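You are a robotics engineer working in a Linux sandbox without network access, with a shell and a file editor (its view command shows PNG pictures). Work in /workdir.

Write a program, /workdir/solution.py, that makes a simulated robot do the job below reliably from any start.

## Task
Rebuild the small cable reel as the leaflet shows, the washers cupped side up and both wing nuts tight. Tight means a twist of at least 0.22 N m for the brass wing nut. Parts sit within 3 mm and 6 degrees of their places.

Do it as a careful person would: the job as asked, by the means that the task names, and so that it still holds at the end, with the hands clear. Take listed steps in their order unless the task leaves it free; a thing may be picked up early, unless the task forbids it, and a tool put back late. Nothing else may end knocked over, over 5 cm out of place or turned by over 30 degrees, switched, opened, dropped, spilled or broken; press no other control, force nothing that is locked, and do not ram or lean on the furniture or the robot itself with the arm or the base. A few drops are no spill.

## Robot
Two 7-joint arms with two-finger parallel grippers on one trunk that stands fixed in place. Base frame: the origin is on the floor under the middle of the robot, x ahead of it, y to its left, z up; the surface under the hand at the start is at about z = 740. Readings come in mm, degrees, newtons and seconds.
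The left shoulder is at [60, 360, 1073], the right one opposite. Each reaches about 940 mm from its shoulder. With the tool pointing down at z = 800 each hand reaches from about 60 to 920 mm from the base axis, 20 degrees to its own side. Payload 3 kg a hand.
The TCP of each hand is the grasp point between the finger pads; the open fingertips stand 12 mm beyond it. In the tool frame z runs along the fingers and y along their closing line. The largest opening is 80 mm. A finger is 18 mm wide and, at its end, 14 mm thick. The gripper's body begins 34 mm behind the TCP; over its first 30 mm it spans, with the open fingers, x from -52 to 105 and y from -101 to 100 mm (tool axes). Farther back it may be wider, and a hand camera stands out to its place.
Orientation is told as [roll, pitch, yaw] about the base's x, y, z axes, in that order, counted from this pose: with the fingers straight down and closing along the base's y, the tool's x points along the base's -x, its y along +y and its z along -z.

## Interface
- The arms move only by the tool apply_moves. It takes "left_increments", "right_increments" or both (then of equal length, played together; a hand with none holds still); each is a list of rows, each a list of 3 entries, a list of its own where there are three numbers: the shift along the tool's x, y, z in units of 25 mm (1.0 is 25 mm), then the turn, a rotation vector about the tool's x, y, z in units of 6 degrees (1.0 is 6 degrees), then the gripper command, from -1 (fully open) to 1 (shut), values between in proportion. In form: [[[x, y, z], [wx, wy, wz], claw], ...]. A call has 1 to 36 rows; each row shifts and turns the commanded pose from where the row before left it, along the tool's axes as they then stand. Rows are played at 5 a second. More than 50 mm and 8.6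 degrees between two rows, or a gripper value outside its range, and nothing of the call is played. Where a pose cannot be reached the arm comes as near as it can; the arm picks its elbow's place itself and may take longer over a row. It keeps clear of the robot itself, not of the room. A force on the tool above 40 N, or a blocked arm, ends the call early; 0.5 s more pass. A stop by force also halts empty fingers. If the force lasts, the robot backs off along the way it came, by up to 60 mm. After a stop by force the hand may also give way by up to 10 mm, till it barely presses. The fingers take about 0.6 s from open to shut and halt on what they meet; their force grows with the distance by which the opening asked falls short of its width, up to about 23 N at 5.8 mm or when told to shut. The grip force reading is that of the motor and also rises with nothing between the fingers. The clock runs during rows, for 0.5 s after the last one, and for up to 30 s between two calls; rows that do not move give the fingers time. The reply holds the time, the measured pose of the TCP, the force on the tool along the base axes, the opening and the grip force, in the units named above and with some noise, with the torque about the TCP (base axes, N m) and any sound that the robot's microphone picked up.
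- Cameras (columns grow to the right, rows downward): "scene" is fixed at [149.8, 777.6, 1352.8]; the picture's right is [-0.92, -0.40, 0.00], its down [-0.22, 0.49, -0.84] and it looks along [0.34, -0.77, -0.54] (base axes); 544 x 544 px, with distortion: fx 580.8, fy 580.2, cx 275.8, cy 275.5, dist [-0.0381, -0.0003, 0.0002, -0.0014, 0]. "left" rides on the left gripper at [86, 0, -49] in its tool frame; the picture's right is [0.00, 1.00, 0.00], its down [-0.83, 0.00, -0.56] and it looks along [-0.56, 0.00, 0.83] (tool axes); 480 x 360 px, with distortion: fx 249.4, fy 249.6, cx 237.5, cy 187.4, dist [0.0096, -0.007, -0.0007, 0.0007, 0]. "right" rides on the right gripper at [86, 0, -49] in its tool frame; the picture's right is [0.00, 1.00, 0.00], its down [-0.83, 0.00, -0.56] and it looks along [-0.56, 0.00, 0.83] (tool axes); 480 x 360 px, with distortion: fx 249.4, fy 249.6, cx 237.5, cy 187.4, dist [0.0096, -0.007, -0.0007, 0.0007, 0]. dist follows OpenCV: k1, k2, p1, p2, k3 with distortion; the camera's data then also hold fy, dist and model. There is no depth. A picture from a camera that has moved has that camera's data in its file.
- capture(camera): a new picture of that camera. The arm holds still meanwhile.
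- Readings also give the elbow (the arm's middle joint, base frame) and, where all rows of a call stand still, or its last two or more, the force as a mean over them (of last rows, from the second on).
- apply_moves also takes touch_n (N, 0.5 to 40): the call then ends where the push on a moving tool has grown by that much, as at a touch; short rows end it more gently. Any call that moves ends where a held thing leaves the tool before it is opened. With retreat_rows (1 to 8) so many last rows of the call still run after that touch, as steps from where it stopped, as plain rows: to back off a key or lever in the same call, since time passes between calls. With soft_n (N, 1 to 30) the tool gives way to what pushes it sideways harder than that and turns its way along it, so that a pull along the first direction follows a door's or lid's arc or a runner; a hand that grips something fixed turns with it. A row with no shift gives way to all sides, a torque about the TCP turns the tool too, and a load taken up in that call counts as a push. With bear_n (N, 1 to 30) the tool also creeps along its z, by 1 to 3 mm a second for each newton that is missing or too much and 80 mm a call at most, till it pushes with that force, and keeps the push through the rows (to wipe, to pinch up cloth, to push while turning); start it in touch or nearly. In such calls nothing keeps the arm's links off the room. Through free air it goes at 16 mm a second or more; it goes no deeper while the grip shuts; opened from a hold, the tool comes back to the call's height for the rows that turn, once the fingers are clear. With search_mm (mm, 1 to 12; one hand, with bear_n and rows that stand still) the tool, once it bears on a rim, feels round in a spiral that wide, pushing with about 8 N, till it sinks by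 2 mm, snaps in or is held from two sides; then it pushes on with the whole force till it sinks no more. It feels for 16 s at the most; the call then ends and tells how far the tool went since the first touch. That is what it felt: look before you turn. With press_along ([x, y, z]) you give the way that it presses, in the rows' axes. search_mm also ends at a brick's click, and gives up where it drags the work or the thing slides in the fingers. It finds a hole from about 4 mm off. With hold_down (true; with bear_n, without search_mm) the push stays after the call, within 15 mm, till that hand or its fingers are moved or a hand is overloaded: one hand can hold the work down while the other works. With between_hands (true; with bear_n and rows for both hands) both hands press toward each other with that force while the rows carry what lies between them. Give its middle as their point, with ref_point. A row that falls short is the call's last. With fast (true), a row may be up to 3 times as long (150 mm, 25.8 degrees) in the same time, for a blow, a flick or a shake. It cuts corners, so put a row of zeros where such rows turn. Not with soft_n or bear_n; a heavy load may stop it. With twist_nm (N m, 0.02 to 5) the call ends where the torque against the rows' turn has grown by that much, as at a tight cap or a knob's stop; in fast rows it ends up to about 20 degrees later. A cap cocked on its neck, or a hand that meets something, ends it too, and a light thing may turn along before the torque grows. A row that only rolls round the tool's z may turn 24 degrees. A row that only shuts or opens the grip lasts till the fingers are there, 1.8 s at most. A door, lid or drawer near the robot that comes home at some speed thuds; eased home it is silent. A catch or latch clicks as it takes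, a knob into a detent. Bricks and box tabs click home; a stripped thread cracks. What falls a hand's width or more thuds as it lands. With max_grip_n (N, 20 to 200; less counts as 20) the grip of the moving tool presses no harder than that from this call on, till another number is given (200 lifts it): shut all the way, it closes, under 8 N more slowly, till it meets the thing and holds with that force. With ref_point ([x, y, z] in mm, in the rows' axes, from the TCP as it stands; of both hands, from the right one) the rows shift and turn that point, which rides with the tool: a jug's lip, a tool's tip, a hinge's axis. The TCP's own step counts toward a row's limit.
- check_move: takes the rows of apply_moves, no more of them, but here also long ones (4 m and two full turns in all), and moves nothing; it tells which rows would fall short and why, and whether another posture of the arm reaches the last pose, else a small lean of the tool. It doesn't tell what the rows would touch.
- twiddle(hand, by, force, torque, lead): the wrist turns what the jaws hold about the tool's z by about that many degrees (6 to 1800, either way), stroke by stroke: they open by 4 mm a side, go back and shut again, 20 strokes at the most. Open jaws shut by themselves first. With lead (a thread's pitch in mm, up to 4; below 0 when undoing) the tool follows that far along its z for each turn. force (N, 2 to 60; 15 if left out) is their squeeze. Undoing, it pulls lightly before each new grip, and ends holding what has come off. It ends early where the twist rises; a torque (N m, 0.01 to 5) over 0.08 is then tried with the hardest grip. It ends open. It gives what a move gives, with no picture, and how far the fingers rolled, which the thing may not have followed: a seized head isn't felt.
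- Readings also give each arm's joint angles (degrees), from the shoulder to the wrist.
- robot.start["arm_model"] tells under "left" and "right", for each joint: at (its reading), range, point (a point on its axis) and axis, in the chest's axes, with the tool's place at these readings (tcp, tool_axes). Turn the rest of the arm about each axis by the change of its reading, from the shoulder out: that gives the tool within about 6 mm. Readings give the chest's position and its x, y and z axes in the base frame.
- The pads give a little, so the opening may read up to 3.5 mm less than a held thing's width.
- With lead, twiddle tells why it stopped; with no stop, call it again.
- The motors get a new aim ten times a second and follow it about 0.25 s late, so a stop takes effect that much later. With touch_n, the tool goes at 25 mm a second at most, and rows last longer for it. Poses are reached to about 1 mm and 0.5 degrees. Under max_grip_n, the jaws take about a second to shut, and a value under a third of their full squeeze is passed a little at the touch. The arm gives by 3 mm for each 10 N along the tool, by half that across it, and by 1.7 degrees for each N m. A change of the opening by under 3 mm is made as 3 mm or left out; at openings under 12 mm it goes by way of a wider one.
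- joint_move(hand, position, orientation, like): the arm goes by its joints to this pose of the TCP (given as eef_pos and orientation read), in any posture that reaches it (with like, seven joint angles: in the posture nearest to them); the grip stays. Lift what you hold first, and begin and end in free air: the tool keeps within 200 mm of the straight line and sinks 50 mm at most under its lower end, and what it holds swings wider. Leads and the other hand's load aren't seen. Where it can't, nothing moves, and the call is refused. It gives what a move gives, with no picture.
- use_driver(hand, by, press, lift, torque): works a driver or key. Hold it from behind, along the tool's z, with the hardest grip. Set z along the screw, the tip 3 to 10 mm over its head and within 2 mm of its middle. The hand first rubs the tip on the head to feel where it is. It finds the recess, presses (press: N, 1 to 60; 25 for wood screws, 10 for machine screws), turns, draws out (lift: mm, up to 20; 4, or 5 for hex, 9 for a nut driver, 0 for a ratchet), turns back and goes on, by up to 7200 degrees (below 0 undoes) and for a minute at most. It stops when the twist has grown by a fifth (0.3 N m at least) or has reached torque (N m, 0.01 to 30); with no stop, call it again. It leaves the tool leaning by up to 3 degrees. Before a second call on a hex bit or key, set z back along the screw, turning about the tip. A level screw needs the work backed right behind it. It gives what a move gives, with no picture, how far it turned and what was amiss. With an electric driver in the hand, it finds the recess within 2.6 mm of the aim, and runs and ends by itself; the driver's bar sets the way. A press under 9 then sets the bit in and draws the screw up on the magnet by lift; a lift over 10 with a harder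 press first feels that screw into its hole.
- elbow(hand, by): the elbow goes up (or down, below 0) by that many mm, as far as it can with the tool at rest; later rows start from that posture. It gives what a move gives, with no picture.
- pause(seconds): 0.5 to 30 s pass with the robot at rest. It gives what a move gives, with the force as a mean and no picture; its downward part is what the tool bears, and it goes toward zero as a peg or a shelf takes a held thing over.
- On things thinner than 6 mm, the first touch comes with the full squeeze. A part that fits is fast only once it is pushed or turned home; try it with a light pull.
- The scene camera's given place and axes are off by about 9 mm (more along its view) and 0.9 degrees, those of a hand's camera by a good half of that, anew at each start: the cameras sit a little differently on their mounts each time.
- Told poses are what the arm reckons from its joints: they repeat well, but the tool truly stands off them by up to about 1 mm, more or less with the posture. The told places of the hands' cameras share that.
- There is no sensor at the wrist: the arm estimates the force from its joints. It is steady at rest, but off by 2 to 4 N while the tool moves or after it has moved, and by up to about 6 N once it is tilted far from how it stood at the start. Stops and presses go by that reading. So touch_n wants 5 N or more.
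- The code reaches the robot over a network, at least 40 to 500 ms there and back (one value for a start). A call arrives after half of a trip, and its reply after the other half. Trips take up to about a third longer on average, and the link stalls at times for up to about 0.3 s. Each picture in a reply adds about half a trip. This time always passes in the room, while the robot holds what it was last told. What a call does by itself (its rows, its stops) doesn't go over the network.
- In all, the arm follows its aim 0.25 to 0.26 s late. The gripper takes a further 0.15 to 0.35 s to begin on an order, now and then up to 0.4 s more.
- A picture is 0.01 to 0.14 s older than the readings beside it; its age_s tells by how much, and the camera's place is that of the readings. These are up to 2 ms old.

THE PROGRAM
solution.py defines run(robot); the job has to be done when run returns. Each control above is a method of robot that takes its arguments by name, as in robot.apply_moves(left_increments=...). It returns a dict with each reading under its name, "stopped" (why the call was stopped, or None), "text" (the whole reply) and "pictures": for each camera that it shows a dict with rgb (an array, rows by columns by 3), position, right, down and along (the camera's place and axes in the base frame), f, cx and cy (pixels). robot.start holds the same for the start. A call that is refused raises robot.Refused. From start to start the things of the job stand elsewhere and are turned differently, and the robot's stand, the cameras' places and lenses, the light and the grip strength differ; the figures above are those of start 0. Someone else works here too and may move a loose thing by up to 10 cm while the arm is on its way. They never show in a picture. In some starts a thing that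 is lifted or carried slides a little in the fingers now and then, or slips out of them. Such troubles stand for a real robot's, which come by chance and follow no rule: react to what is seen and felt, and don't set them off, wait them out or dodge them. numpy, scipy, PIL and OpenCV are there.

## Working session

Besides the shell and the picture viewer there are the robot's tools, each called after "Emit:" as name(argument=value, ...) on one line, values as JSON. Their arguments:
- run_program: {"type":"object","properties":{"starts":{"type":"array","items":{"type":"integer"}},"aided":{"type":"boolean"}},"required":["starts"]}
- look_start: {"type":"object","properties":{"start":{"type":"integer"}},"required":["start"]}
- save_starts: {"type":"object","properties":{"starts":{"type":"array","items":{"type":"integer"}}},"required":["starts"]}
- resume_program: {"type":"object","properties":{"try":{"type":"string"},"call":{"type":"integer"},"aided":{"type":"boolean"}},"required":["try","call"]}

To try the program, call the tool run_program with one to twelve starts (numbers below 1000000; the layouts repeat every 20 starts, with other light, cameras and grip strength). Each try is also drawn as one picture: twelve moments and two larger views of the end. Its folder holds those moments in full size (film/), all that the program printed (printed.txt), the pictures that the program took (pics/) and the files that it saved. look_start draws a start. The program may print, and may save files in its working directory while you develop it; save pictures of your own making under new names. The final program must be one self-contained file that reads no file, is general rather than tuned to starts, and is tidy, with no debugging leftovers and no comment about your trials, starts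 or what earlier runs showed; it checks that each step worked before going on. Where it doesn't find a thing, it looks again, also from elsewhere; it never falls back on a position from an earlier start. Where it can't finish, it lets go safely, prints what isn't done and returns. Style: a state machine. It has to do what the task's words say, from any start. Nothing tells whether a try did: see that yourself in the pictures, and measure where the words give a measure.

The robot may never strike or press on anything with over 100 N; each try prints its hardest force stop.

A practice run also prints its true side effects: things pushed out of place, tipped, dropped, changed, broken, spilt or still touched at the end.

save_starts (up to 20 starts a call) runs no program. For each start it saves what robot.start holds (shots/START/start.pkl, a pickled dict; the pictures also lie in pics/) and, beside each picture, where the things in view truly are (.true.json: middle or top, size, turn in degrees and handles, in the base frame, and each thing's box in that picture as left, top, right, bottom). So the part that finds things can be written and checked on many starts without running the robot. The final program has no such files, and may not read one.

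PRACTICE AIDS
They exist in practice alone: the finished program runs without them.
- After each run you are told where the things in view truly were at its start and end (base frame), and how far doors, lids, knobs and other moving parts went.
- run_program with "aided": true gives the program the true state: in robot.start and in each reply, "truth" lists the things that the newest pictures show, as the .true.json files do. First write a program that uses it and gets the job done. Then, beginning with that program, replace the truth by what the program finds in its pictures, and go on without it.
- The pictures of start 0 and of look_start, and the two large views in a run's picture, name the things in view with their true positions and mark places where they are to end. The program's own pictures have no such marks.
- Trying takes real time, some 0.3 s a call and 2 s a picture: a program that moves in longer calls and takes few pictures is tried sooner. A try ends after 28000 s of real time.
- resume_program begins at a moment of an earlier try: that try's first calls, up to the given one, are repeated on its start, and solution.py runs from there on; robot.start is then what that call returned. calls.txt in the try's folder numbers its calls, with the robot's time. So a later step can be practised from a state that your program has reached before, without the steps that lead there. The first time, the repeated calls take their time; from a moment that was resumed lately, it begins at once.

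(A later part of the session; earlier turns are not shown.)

View /workdir/m0.png

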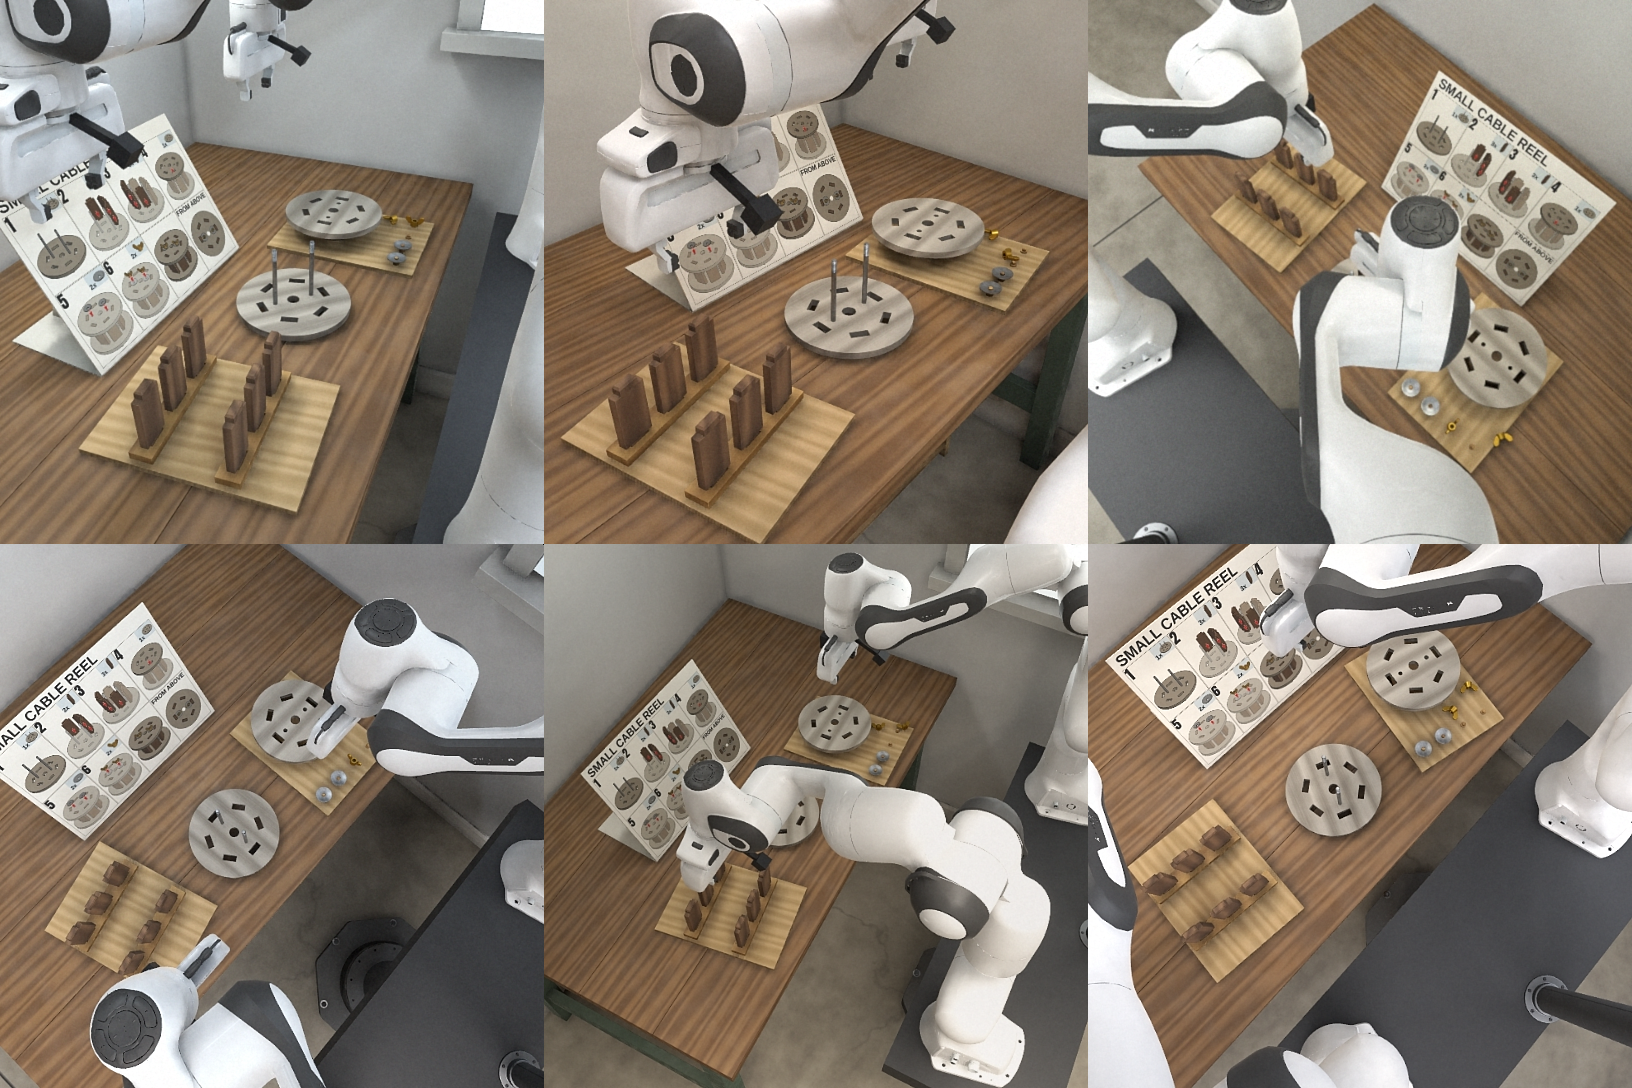

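View /workdir/m6.png

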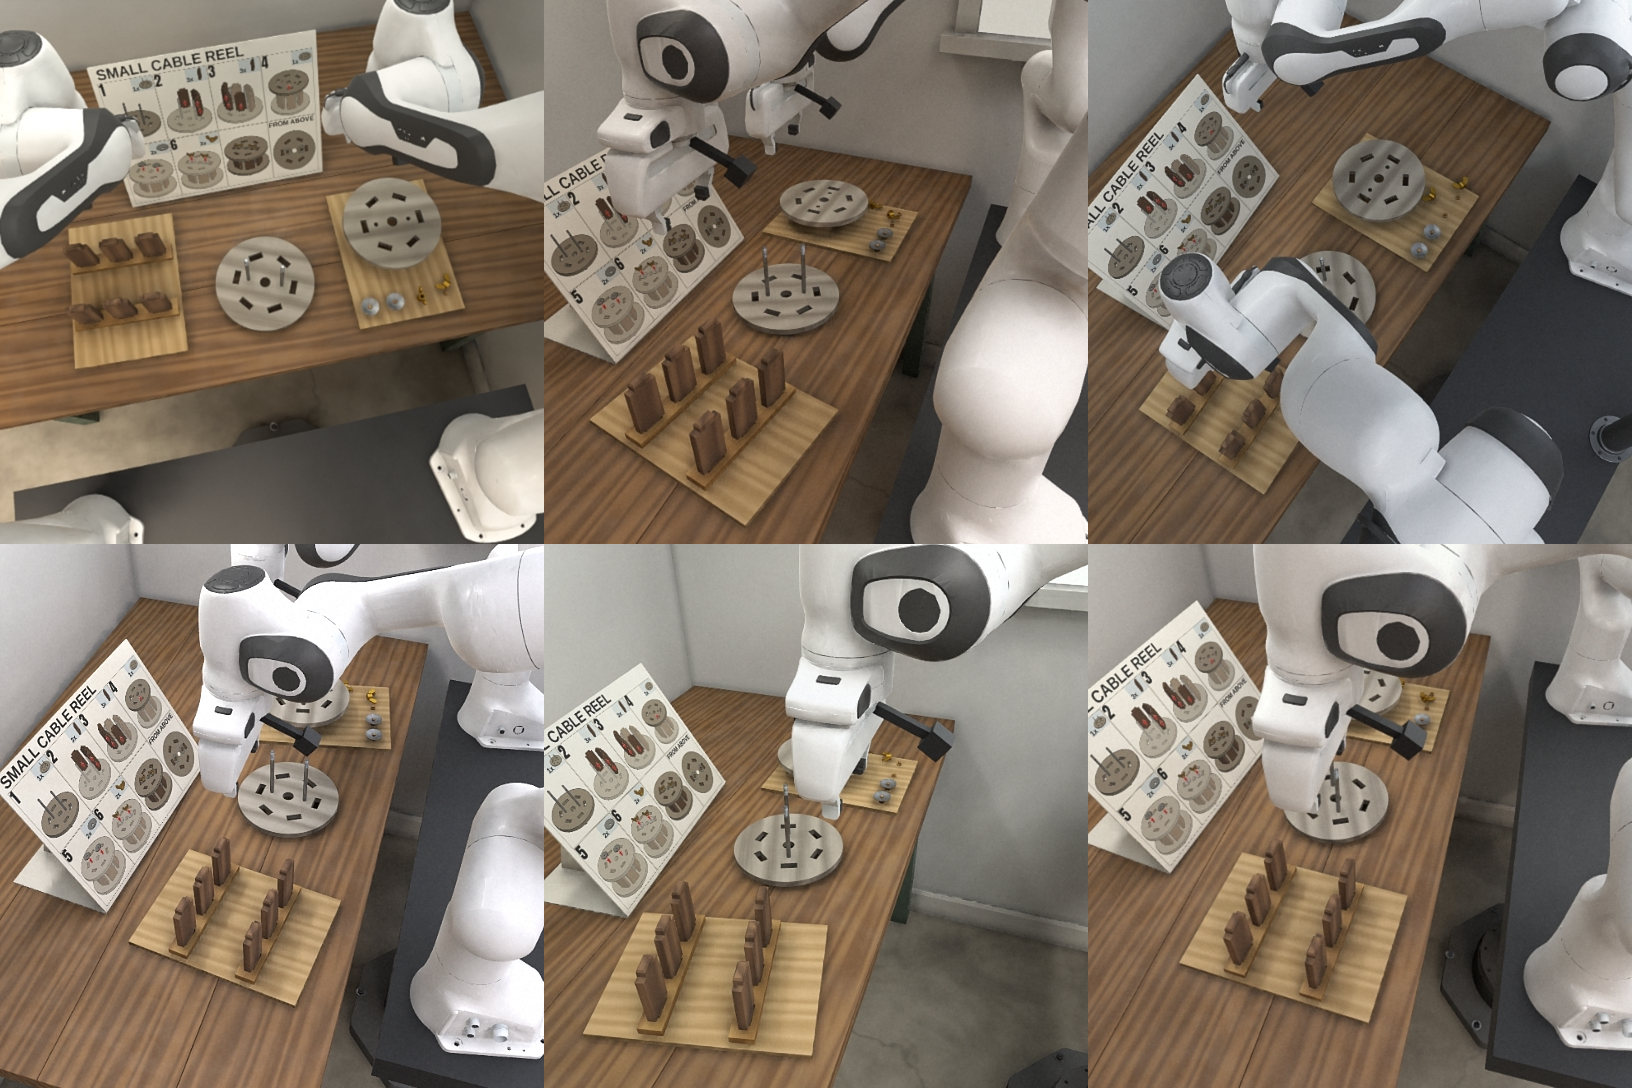

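View /workdir/m12.png

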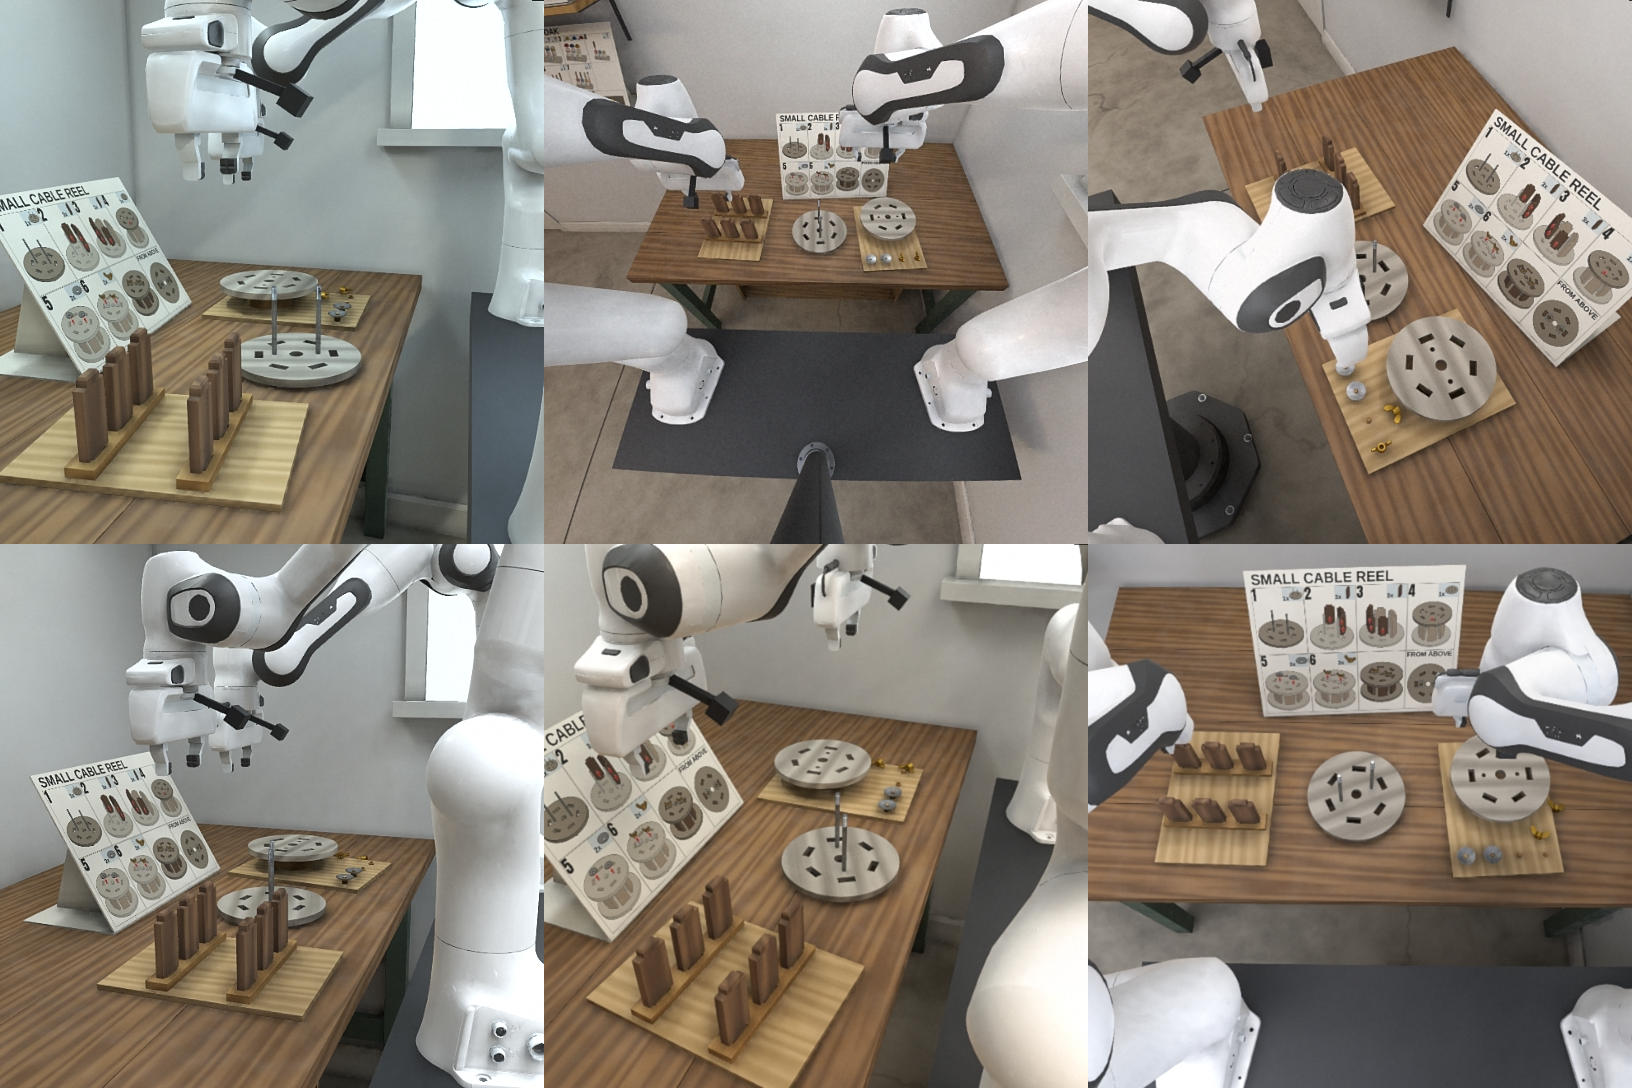

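```bash
mkdir -p /workdir/dev; cd /workdir; cat > dev/base.py <<'E'
import math, json, pickle
import numpy as np, cv2
from scipy.spatial.transform import Rotation as Rot
DOWN = np.diag([-1.0, 1.0, -1.0])
def rot(axis, deg):
    a = np.asarray(axis, float)
    return Rot.from_rotvec(a / np.linalg.norm(a) * math.radians(deg)).as_matrix()
def R_of(o):
    return Rot.from_euler('xyz', o, degrees=True).as_matrix() @ DOWN
def o_of(R):
    return Rot.from_matrix(R @ DOWN).as_euler('xyz', degrees=True)
class Arm:
    def __init__(s, robot, side):
        s.robot, s.side = robot, side
        s.r = robot.start
        s.claw = -1.0
    @property
    def p(s): return np.array(s.r[s.side + '_eef_pos'], float)
    @property
    def R(s): return R_of(s.r[s.side + '_orientation'])
    def rows(s, p, R, p0=None, R0=None, step=45, ang=8):
        p0 = s.p if p0 is None else p0; R0 = s.R if R0 is None else R0
        d = np.asarray(p, float) - p0
        w = Rot.from_matrix(R0.T @ R).as_rotvec()
        n = max(1, math.ceil(np.linalg.norm(d) / step), math.ceil(np.degrees(np.linalg.norm(w)) / ang))
        out = []
        for i in range(n):
            Ri = R0 @ Rot.from_rotvec(w * i / n).as_matrix()
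            out.append([list(Ri.T @ d / n / 25), list(np.degrees(w) / n / 6), s.claw])
        return out
    def play(s, rows, **k):
        for i in range(0, len(rows), 36):
            s.r = s.robot.apply_moves(**{s.side + '_increments': rows[i:i + 36]}, **k)
            if s.r['stopped']:
                print('  stopped:', s.r['stopped']); break
        return s.r
    def go(s, p, R=None, step=45, **k):
        R = s.R if R is None else R
        s.play(s.rows(p, R, step=step), **k)
        print(s.side, 'go', np.round(p, 1), 'err', np.round(s.p - p, 1), round(np.degrees(Rot.from_matrix(s.R.T @ R).magnitude()), 2), 't', s.r['clock'], list(s.r.get('pictures', {})))
    def snap(s, name=None):
        r = s.robot.capture(camera=s.side)
        pic = r['pictures'][s.side]
        if name:
            pickle.dump(r, open(name + '.pkl', 'wb'))
            cv2.imwrite(name + '.png', pic['rgb'][..., ::-1])
        return pic
CAM_P = np.array([86, 0, -49.]); CAM_A = np.array([-0.562, 0, 0.827])
def look_pose(target, dist, yaw, pitch):
    # pitch: angle of the camera axis from straight down (34 = tool straight down)
    R = rot([0, 0, 1], yaw) @ rot([0, 1, 0], -(pitch - 34.2)) @ DOWN
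    c = np.asarray(target, float) - dist * (R @ CAM_A)
    return c - R @ CAM_P, R
def truth(r, name):
    return [t for t in r['truth'] if name in t['name']]
E
cat > dev/e1.py <<'E'
def run(robot):
    print(robot.start.keys()); print(robot.start['truth'])
    L, Rr = Arm(robot, 'left'), Arm(robot, 'right')
    lf = np.array([741, 78, 873.])
    L.go([500, 313, 1064], DOWN)
    print(L.r['text']); print(L.r.keys())
    n = 0
    for dy in (110, -80):
        for (dx, dz) in ((10, 45), (-50, -60)):
            L.go(*look_pose(lf + [dx, dy, dz], 200, 0, 60)); L.snap(f'leaf{n}'); n += 1
    L.go([450, 150, 1000], DOWN)
    L.go(*look_pose([456, 15, 760], 260, 0, 10)); L.snap('bf0')
    L.go(*look_pose([456, 15, 760], 270, 0, 45)); L.snap('bf1')
    L.go([400, 300, 1000], DOWN)
    L.go(*look_pose([455, 300, 800], 280, 0, 20)); L.snap('st0')
    L.go(*look_pose([395, 295, 810], 170, 5, 65)); L.snap('st1')
    L.go([400, 363, 1000], DOWN)
    L.go(*look_pose([390, 363, 830], 150, -85, 60)); L.snap('st2')
    L.go([400, 363, 1000], DOWN)
    Rr.go([450, -260, 1000], DOWN)
    Rr.go(*look_pose([477, -260, 796], 200, 0, 5)); Rr.snap('lf0')
    Rr.go(*look_pose([330, -200, 760], 130, 0, 20)); Rr.snap('wa0')
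    Rr.go(*look_pose([345, -340, 760], 130, 0, 20)); Rr.snap('nu0')
    Rr.go([320, -300, 900], DOWN)
    Rr.go(*look_pose([330, -200, 760], 130, 0, 65)); Rr.snap('wa1')
    Rr.go(*look_pose([335, -340, 760], 130, 0, 65)); Rr.snap('nu1')
    Rr.go([320, -300, 900], DOWN)
E
cat dev/base.py dev/e1.py > solution.py
```

```text
(no output)
```

Emit:
run_program(starts=[0], aided=true)

```text
start 0: the program ran to its end; ended at 53 s after 36 calls; force stops 0; side effects: none; picture: runs/002_start0/film.png
truly, at the start (base frame, mm): bolted reel flange middle [456.0, 15.0, 803.0], turned 45.0 degrees; reel stave middle [390.0, 363.0, 801.0], turned 5.0 degrees; reel stave middle [395.0, 295.0, 801.0], turned 5.0 degrees; reel stave middle [401.0, 227.0, 801.0], turned 5.0 degrees; reel stave middle [509.0, 373.0, 801.0], turned 5.0 degrees; reel stave middle [515.0, 305.0, 801.0], turned 5.0 degrees; reel stave middle [521.0, 238.0, 801.0], turned 5.0 degrees; loose reel flange middle [477.0, -260.0, 790.0], turned -90.0 degrees; cupped washer middle [320.0, -178.0, 761.0], turned -90.0 degrees; cupped washer middle [320.0, -230.0, 761.0], turned -90.0 degrees; brass wing nut middle [370.0, -338.0, 757.0], turned 139.0 degrees; brass wing nut middle [320.0, -340.0, 762.0], turned 0.0 degrees; flange board middle [432.0, -260.0, 762.0], turned -90.0 degrees; stave board middle [455.0, 300.0, 750.0], turned -85.0 degrees; leaflet middle [741.0, 78.0, 873.0], turned -93.0 degrees
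truly, at the end (base frame, mm): bolted reel flange middle [456.0, 15.0, 803.0], turned 45.0 degrees; reel stave middle [390.0, 363.0, 801.0], turned 5.0 degrees; reel stave middle [395.0, 295.0, 801.0], turned 5.0 degrees; reel stave middle [401.0, 227.0, 801.0], turned 5.0 degrees; reel stave middle [509.0, 373.0, 801.0], turned 5.0 degrees; reel stave middle [515.0, 305.0, 801.0], turned 5.0 degrees; reel stave middle [521.0, 238.0, 801.0], turned 5.0 degrees; loose reel flange middle [477.0, -260.0, 790.0], turned -90.0 degrees; cupped washer middle [320.0, -178.0, 761.0], turned -90.0 degrees; cupped washer middle [320.0, -230.0, 761.0], turned -90.0 degrees; brass wing nut middle [370.0, -338.0, 757.0], turned 139.0 degrees; brass wing nut middle [320.0, -340.0, 762.0], turned 0.0 degrees; flange board middle [432.0, -260.0, 762.0], turned -90.0 degrees; stave board middle [455.0, 300.0, 750.0], turned -85.0 degrees
os: [499.3, 312.9, 1063.5]
left_orientation: [0.0, -0.2, 0.0]
left_ft_force: [0.0, 0.4, 0.0]
left_torque: [0.25, -0.07, -0.01]
left_finger_gap: 79.9
left_grasp_force: 0.0
left_joint angles: [5.5, -17.8, 0.6, 139.1, 0.2, 58.5, 6.0]
left_elbow: [42.1, 361.1, 1399.0]
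right_eef_pos: [641.0, -251.6, 1037.2]
right_orientation: [0.0, 0.1, 0.0]
right_ft_force: [-0.4, -0.8, -0.1]
right_torque: [0.13, -0.04, 0.03]
right_finger_gap: 79.9
right_grasp_force: 0.0
right_joint angles: [5.8, 9.2, 5.0, 111.9, -0.9, 59.0, 11.2]
right_elbow: [189.9, -340.0, 1371.9]
left joints allow a turn about the tool's z of: [260.0, -120.0]
chest position: [0.2, 0.2, 1072.9]
chest axes: [[1.0, 0.0, -0.0003], [0.0, 1.0, 0.0], [0.0003, 0.0, 1.0]]
dict_keys(['stopped', 'text', 'clock', 'left_eef_pos', 'left_orientation', 'left_ft_force', 'left_torque', 'left_finger_gap', 'left_grasp_force', 'left_joint angles', 'left_elbow', 'right_eef_pos', 'right_orientation', 'right_ft_force', 'right_torque', 'right_finger_gap', 'right_grasp_force', 'right_joint angles', 'right_elbow', "left joints allow a turn about the tool's z of", 'chest position', 'chest axes', 'truth', 'pictures'])
left go [ 676.6  188.  1011.3] err [ 0.4 -0.5  0.6] 0.4 t 3.3 []
left go [616.6 188.  906.3] err [-0.3  0.7 -0.4] 0.28 t 5.6 []
left go [ 676.6   -2.  1011.3] err [ 0.4 -0.1 -1.4] 0.27 t 8.4 []
left go [616.6  -2.  906.3] err [ 0.7 -0.1  0.6] 0.54 t 10.6 []
left go [ 450  150 1000] err [0.2 0.1 0.9] 0.51 t 13.8 []
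left go [469.2  15.  936.1] err [ 0.1 -0.7 -0.2] 0.3 t 15.6 []
left go [358.8  15.  918.9] err [0.4 0.4 0.5] 0.38 t 18.3 []
left go [ 400  300 1000] err [-0.5 -0.1  0.4] 0.44 t 21.4 []
left go [430.6 300.  994.5] err [ 0.1  0.8 -0.4] 0.49 t 22.7 []
left go [340.1 290.2 883.8] err [33.2  3.3 40.5] 16.48 t 25.5 []
left go [ 400  363 1000] err [-0.4  0.3 -0.2] 0.55 t 27.7 []
left go [387.3 394.  898.3] err [ 1.6  0.1 -0.4] 0.5 t 30.9 []
left go [ 400  363 1000] err [ 0.2 -0.9  0. ] 0.58 t 35.0 []
right go [ 450 -260 1000] err [-0.2  0.1 -0.1] 0.2 t 37.0 []
right go [ 510.7 -260.   910.5] err [-0.3 -0.2 -0.1] 0.45 t 38.7 []
right go [ 356.9 -200.   813.5] err [ 0.3 -0.4 -0.3] 0.28 t 41.5 []
right go [ 371.9 -340.   813.5] err [ 0.2  0.  -0. ] 0.22 t 43.9 []
right go [ 320 -300  900] err [ 0.1 -0.1  0.1] 0.17 t 47.4 []
right go [ 311.2 -200.   816.9] err [  8.1 -89.7  74.2] 28.0 t 48.9 []
right go [ 316.2 -340.   816.9] err [ 3.1 50.4 74.3] 28.0 t 50.7 []
right go [ 320 -300  900] err [ 0.  -0.2  0.8] 0.62 t 52.5 []
```

```bash
cd /workdir; ls -R runs/002_start0 | head -80; head -c 3000 runs/002_start0/printed.txt; cat runs/002_start0/calls.txt | cut -c1-200 | tail -12
```

```text
runs/002_start0:
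bf0.pkl
bf0.png
bf1.pkl
bf1.png
calls.txt
film
film.png
leaf0.pkl
leaf0.png
leaf1.pkl
leaf1.png
leaf2.pkl
leaf2.png
leaf3.pkl
leaf3.png
lf0.pkl
lf0.png
nu0.pkl
nu0.png
nu1.pkl
nu1.png
pics
printed.txt
solution.py
st0.pkl
st0.png
st1.pkl
st1.png
st2.pkl
st2.png
wa0.pkl
wa0.png
wa1.pkl
wa1.png

runs/002_start0/film:
00_0s.png
01_6s.png
02_11s.png
03_16s.png
04_21s.png
05_28s.png
06_28s.png
07_35s.png
08_42s.png
09_47s.png
10_53s.png
11_53s.png

runs/002_start0/pics:
000_left.json
000_left.png
000_right.json
000_right.png
000_scene.json
000_scene.png
003_left.json
003_left.png
006_left.json
006_left.png
008_left.json
008_left.png
011_left.json
011_left.png
014_left.json
014_left.png
017_left.json
017_left.png
021_left.json
021_left.png
023_left.json
023_left.png
027_left.json
027_left.png
032_right.json
032_right.png
035_right.json
035_right.png
037_right.json
dict_keys(['stopped', 'text', 'clock', 'left_eef_pos', 'left_orientation', 'left_ft_force', 'left_torque', 'left_finger_gap', 'left_grasp_force', 'left_joint angles', 'left_elbow', 'right_eef_pos', 'right_orientation', 'right_ft_force', 'right_torque', 'right_finger_gap', 'right_grasp_force', 'right_joint angles', 'right_elbow', 'chest position', 'chest axes', 'truth', 'pictures', 'arm_model'])
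[{'name': 'bolted reel flange', 'centre': [456.0, 15.0, 803.0], 'size': [200.0, 200.0, 126.0], 'yaw': 45.0, 'tilt': 0, 'foot_top_z': [740.0, 866.0]}, {'name': 'reel stave', 'centre': [390.0, 363.0, 801.0], 'size': [12.0, 46.0, 102.0], 'yaw': 5.0, 'tilt': 0, 'foot_top_z': [750.0, 852.0]}, {'name': 'reel stave', 'centre': [395.0, 295.0, 801.0], 'size': [12.0, 46.0, 102.0], 'yaw': 5.0, 'tilt': 0, 'foot_top_z': [750.0, 852.0]}, {'name': 'reel stave', 'centre': [401.0, 227.0, 801.0], 'size': [12.0, 46.0, 102.0], 'yaw': 5.0, 'tilt': 0, 'foot_top_z': [750.0, 852.0]}, {'name': 'reel stave', 'centre': [509.0, 373.0, 801.0], 'size': [12.0, 46.0, 102.0], 'yaw': 5.0, 'tilt': 0, 'foot_top_z': [750.0, 852.0]}, {'name': 'reel stave', 'centre': [515.0, 305.0, 801.0], 'size': [12.0, 46.0, 102.0], 'yaw': 5.0, 'tilt': 0, 'foot_top_z': [750.0, 852.0]}, {'name': 'reel stave', 'centre': [521.0, 238.0, 801.0], 'size': [12.0, 46.0, 102.0], 'yaw': 5.0, 'tilt': 0, 'foot_top_z': [750.0, 852.0]}, {'name': 'loose reel flange', 'centre': [477.0, -260.0, 790.0], 'size': [200.0, 200.0, 12.0], 'yaw': -90.0, 'tilt': 0, 'foot_top_z': [784.0, 796.0]}, {'name': 'cupped washer', 'centre': [320.0, -178.0, 761.0], 'size': [36.0, 36.0, 5.0], 'yaw': -90.0, 'tilt': 0, 'foot_top_z': [759.0, 764.0]}, {'name': 'cupped washer', 'centre': [320.0, -230.0, 761.0], 'size': [36.0, 36.0, 5.0], 'yaw': -90.0, 'tilt': 0, 'foot_top_z': [759.0, 764.0]}, {'name': 'brass wing nut', 'centre': [370.0, -338.0, 757.0], 'size': [39.0, 16.0, 21.0], 'yaw': 139.0, 'tilt': 90, 'foot_top_z': [749.0, 765.0]}, {'name': 'brass wing nut', 'centre': [320.0, -340.0, 762.0], 'size': [39.0, 16.0, 21.0], 'yaw': 0.0, 'tilt': 0, 'foot_top_z': [752.0, 773.0]}, {'name': 'flange board', 'centre': [432.0, -260.0, 762.0], 'size': [220.0, 300.0, 44.0], 'yaw':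 -90.0, 'tilt': 0, 'foot_top_z': [740.0, 784.0]}, {'name': 'stave board', 'centre': [455.0, 300.0, 750.0], 'size': [220.0, 300.0, 21.0], 'yaw': -85.0, 'tilt': 0, 'foot_top_z': [740.0, 761.0]}, {'name': 'leaflet', 'centre': [741.0, 78.0, 873.0], 'size': [420.0, 193.0, 265.0], 'yaw': -93.0, 'tilt': 0, 'foot_top_z': [740.0, 1005.0]}]
left go [ 500  313 1064] err [-0.7 -0.1 -0.5] 0.2 t 1.4 []
clock: 1.4
left_eef_pos: [499.3, 312.9, 1063.5]
left_orientation: [0.0, -0.2, 0.0]
left_ft_force: [0.0, 0.4, 0.0]
left_torque: [0.25, -0.07, -0.01]
left_finger_gap: 79.9
left_grasp_force: 0.0
left_joint angles: [5.5, -17.8, 0.6, 139.1, 0.2, 58.5, 6.0]
left_elbow: [42.1, 361.1, 1399.0]
right_eef_pos: [641.0, -251.6, 1037.2]
right_orientation: [0.0, 0.1, 0.0]
right_ft_force: [-0.4, -0.8, -0.1]
right_torqu25 38.7 s apply_moves
26 39.2 s capture
27 41.5 s apply_moves
28 42.0 s capture
29 43.9 s apply_moves
30 44.3 s capture
31 47.4 s apply_moves
32 48.9 s apply_moves
33 49.4 s capture
34 50.7 s apply_moves
35 51.1 s capture
36 52.5 s apply_moves
```

```bash
cd /workdir; cat > dev/mont.py <<'E'
import sys,cv2,numpy as np
# usage: mont.py out cols scale rot files...
out,cols,sc,ro=sys.argv[1],int(sys.argv[2]),float(sys.argv[3]),int(sys.argv[4])
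ims=[]
for f in sys.argv[5:]:
    im=cv2.imread(f)
    if ro: im=im[::-1,::-1]
    im=cv2.resize(im,None,fx=sc,fy=sc,interpolation=cv2.INTER_CUBIC if sc>1 else cv2.INTER_AREA)
    cv2.putText(im,f.split('/')[-1][:-4],(3,12),0,0.45,(0,0,255),1)
    ims.append(im)
h=max(i.shape[0] for i in ims);w=max(i.shape[1] for i in ims)
ims=[cv2.copyMakeBorder(i,0,h-i.shape[0],0,w-i.shape[1],0) for i in ims]
while len(ims)%cols: ims.append(ims[0]*0)
cv2.imwrite(out,np.vstack([np.hstack(ims[i:i+cols]) for i in range(0,len(ims),cols)]))
E
cd runs/002_start0; python3 ../../dev/mont.py ../../m.png 2 1.8 1 leaf0.png leaf2.png leaf1.png leaf3.png;  python3 ../../dev/mont.py ../../m2.png 3 1.25 1 bf0.png bf1.png st0.png st1.png st2.png lf0.png wa0.png nu0.png nu1.png
```

```text
(no output)
```

View /workdir/m.png

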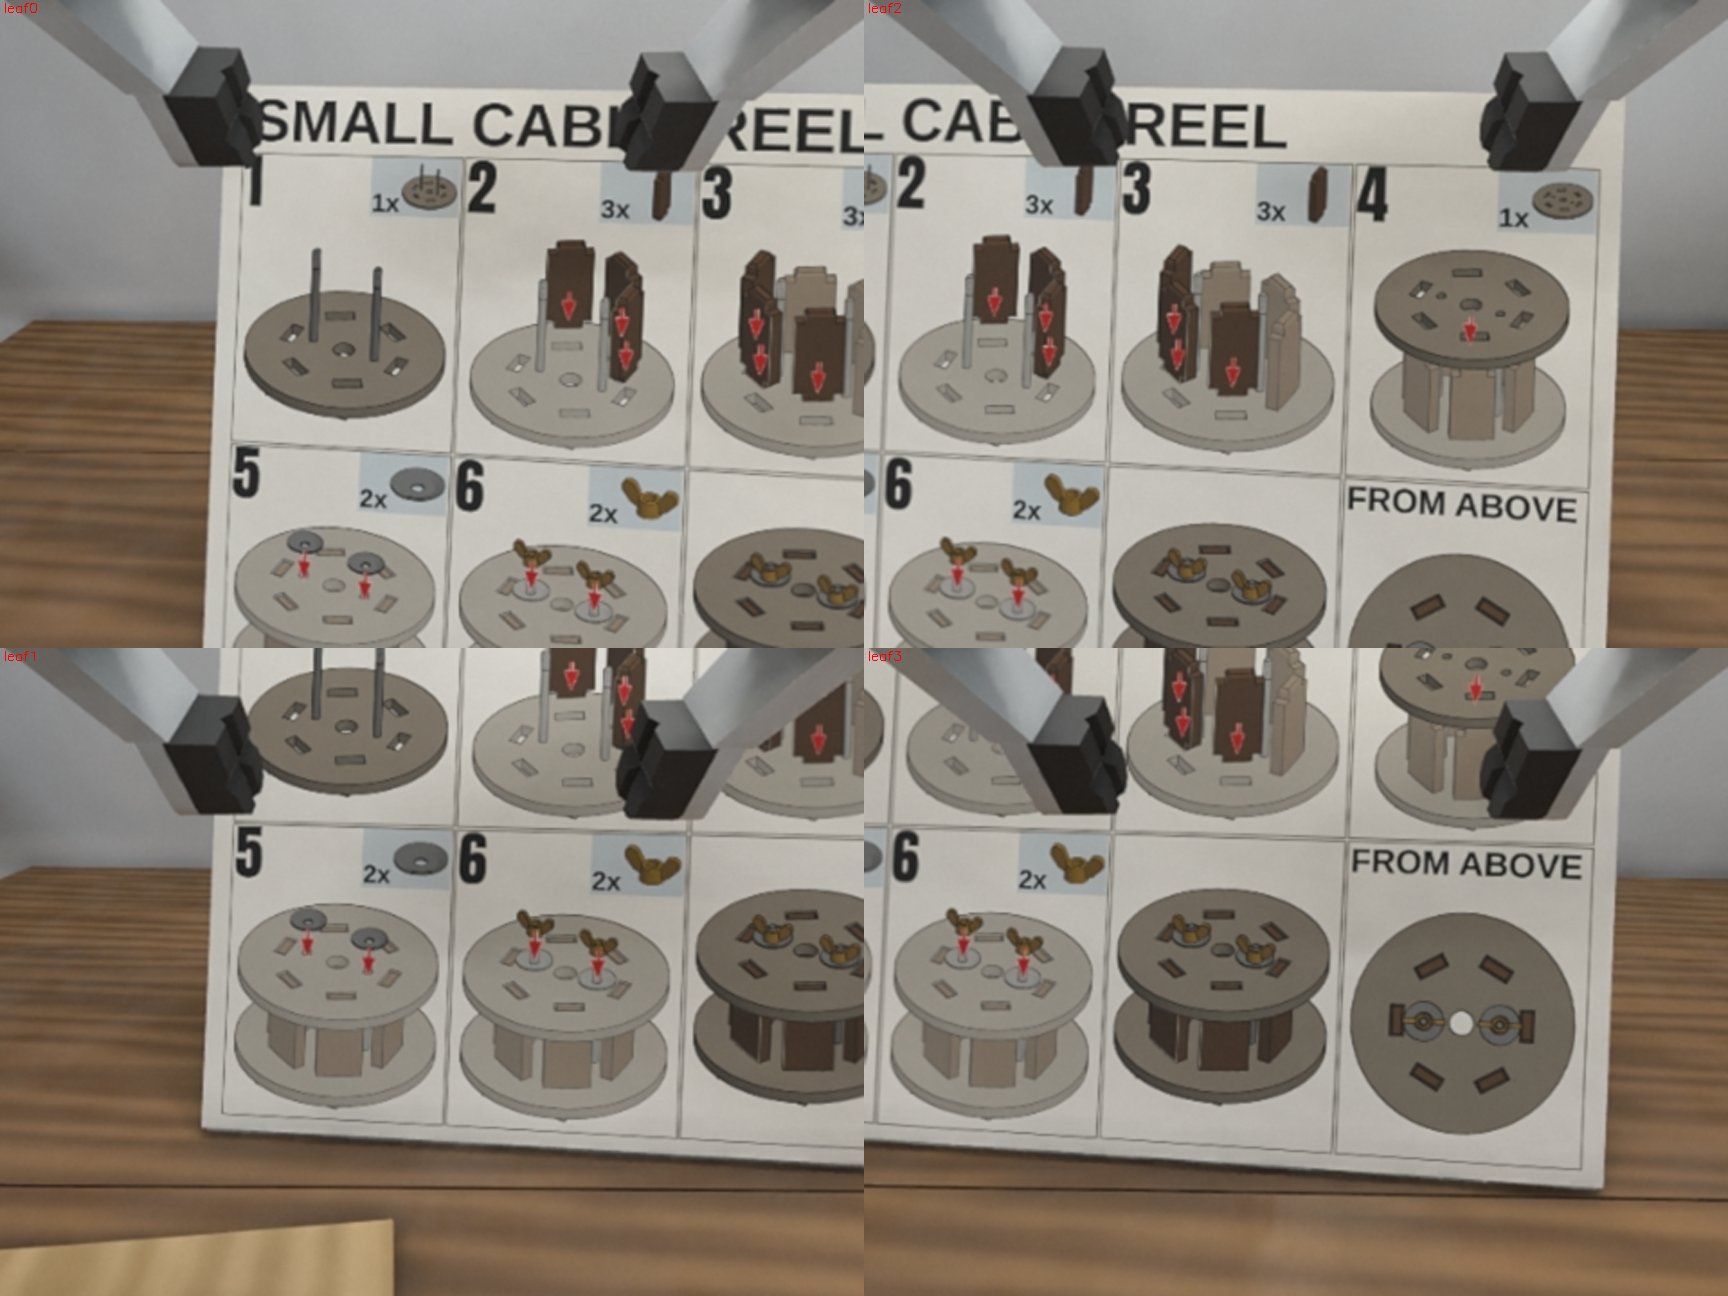

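View /workdir/m2.png

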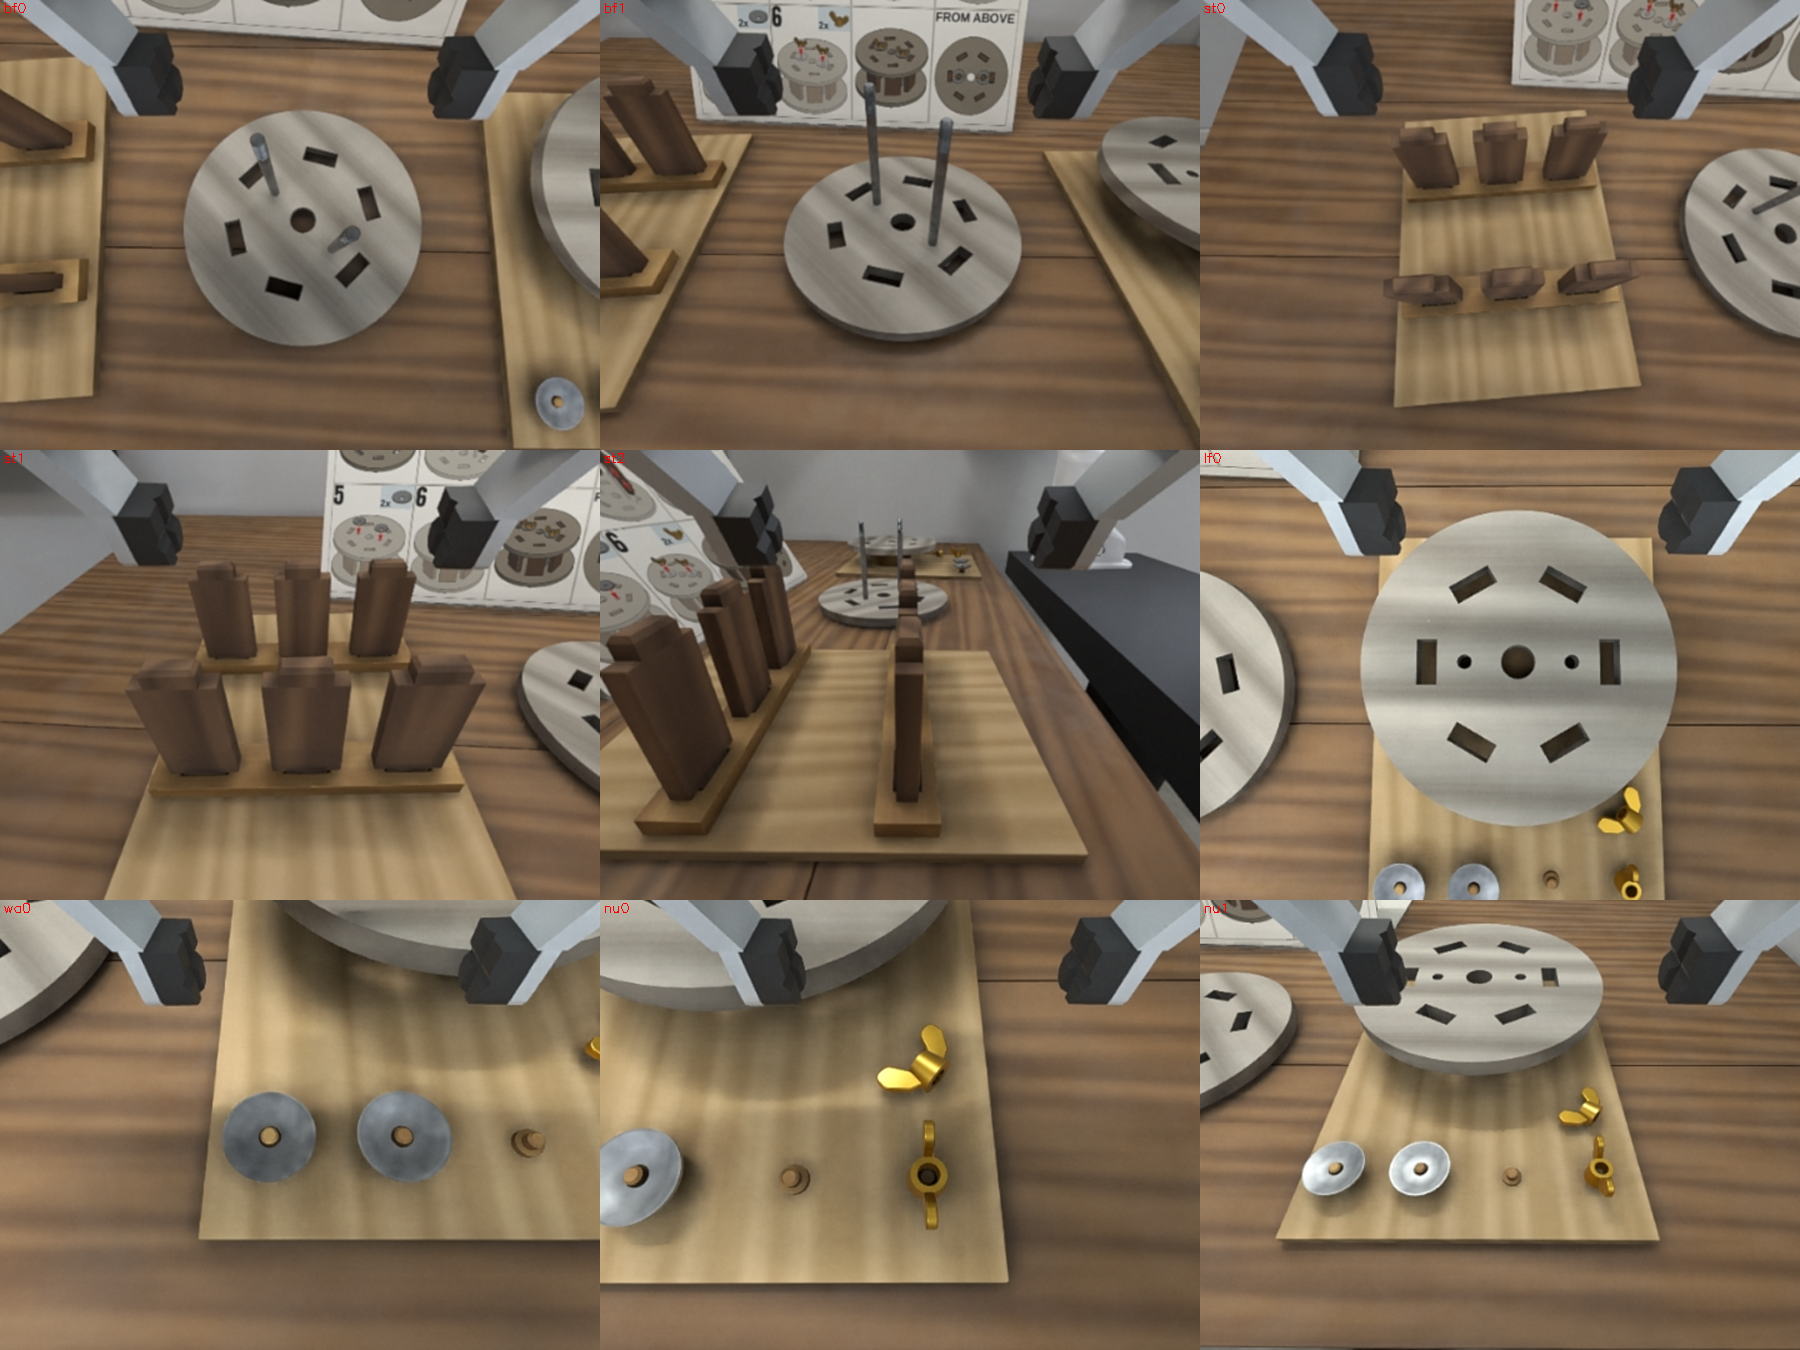

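```bash
cd /workdir; cat > dev/e2.py <<'E'
def run(robot):
    L, Rr = Arm(robot, 'left'), Arm(robot, 'right')
    # finger close-ups: right hand hangs still, left camera looks at it
    Rr.go([520, -60, 960], DOWN)
    tcp = Rr.p
    L.go([500, 313, 1000], rot([0,0,1], -90) @ DOWN)
    L.go(*look_pose(tcp + [0, 0, 10], 230, -90, 110)); L.snap('fi0')
    L.go(*look_pose(tcp + [0, 0, 10], 250, -60, 110)); L.snap('fi1')
    L.go([500, 313, 1000], DOWN)
    Rr.go([520, -300, 1000], DOWN)
    n = 0
    for yaw, pitch, d in ((0, 5, 230), (-90, 5, 230), (-150, 15, 240), (60, 15, 240), (0, 35, 270), (-80, 40, 270), (-30, 10, 320)):
        L.go(*look_pose([456, 15, 760], d, yaw, pitch)); L.snap(f'bf{n}'); n += 1
    L.go(*look_pose([480, 39, 850], 110, -60, 50)); L.snap('bolt0')
    L.go(*look_pose([480, 39, 850], 130, -45, 80)); L.snap('bolt1')
    L.go([456, 100, 1000], rot([0,0,1], -45) @ DOWN)
    L.go(*look_pose([515, 305, 845], 110, 5, 45)); L.snap('st0')
    L.go(*look_pose([515, 305, 845], 110, -40, 45)); L.snap('st1')
    L.go(*look_pose([515, 305, 845], 110, -85, 45)); L.snap('st2')
    L.go([456, 300, 1000], DOWN)
    L.go(*look_pose([455, 300, 845], 230, 0, 10)); L.snap('st3')
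    L.go(*look_pose([455, 300, 845], 230, -85, 20)); L.snap('st4')
    L.go([456, 350, 1000], DOWN)
    n = 0
    for yaw, pitch, d in ((0, 5, 190), (90, 5, 190), (150, 15, 200), (-60, 15, 200), (0, 35, 220), (80, 45, 220), (30, 10, 300)):
        Rr.go(*look_pose([477, -260, 796], d, yaw, pitch)); Rr.snap(f'lf{n}'); n += 1
    Rr.go([477, -480, 950], rot([0,0,1], 90) @ DOWN)
    Rr.go(*look_pose([477, -260, 765], 300, 90, 80)); Rr.snap('ped0')
    Rr.go([477, -480, 950], rot([0,0,1], 90) @ DOWN)
    Rr.go([320, -400, 900], rot([0,0,1], 90) @ DOWN)
    Rr.go(*look_pose([320, -340, 762], 110, 90, 68)); Rr.snap('nu0')
    Rr.go(*look_pose([320, -230, 762], 130, 90, 70)); Rr.snap('wa0')
    Rr.go([320, -400, 900], rot([0,0,1], 90) @ DOWN)
    Rr.go([320, -320, 792], rot([0,0,1], 90) @ DOWN); Rr.snap('nu1')
    Rr.go([320, -200, 792], rot([0,0,1], 90) @ DOWN); Rr.snap('wa1')
    Rr.go([320, -300, 900], DOWN)
E
cat dev/base.py dev/e2.py > solution.py
```

```text
(no output)
```

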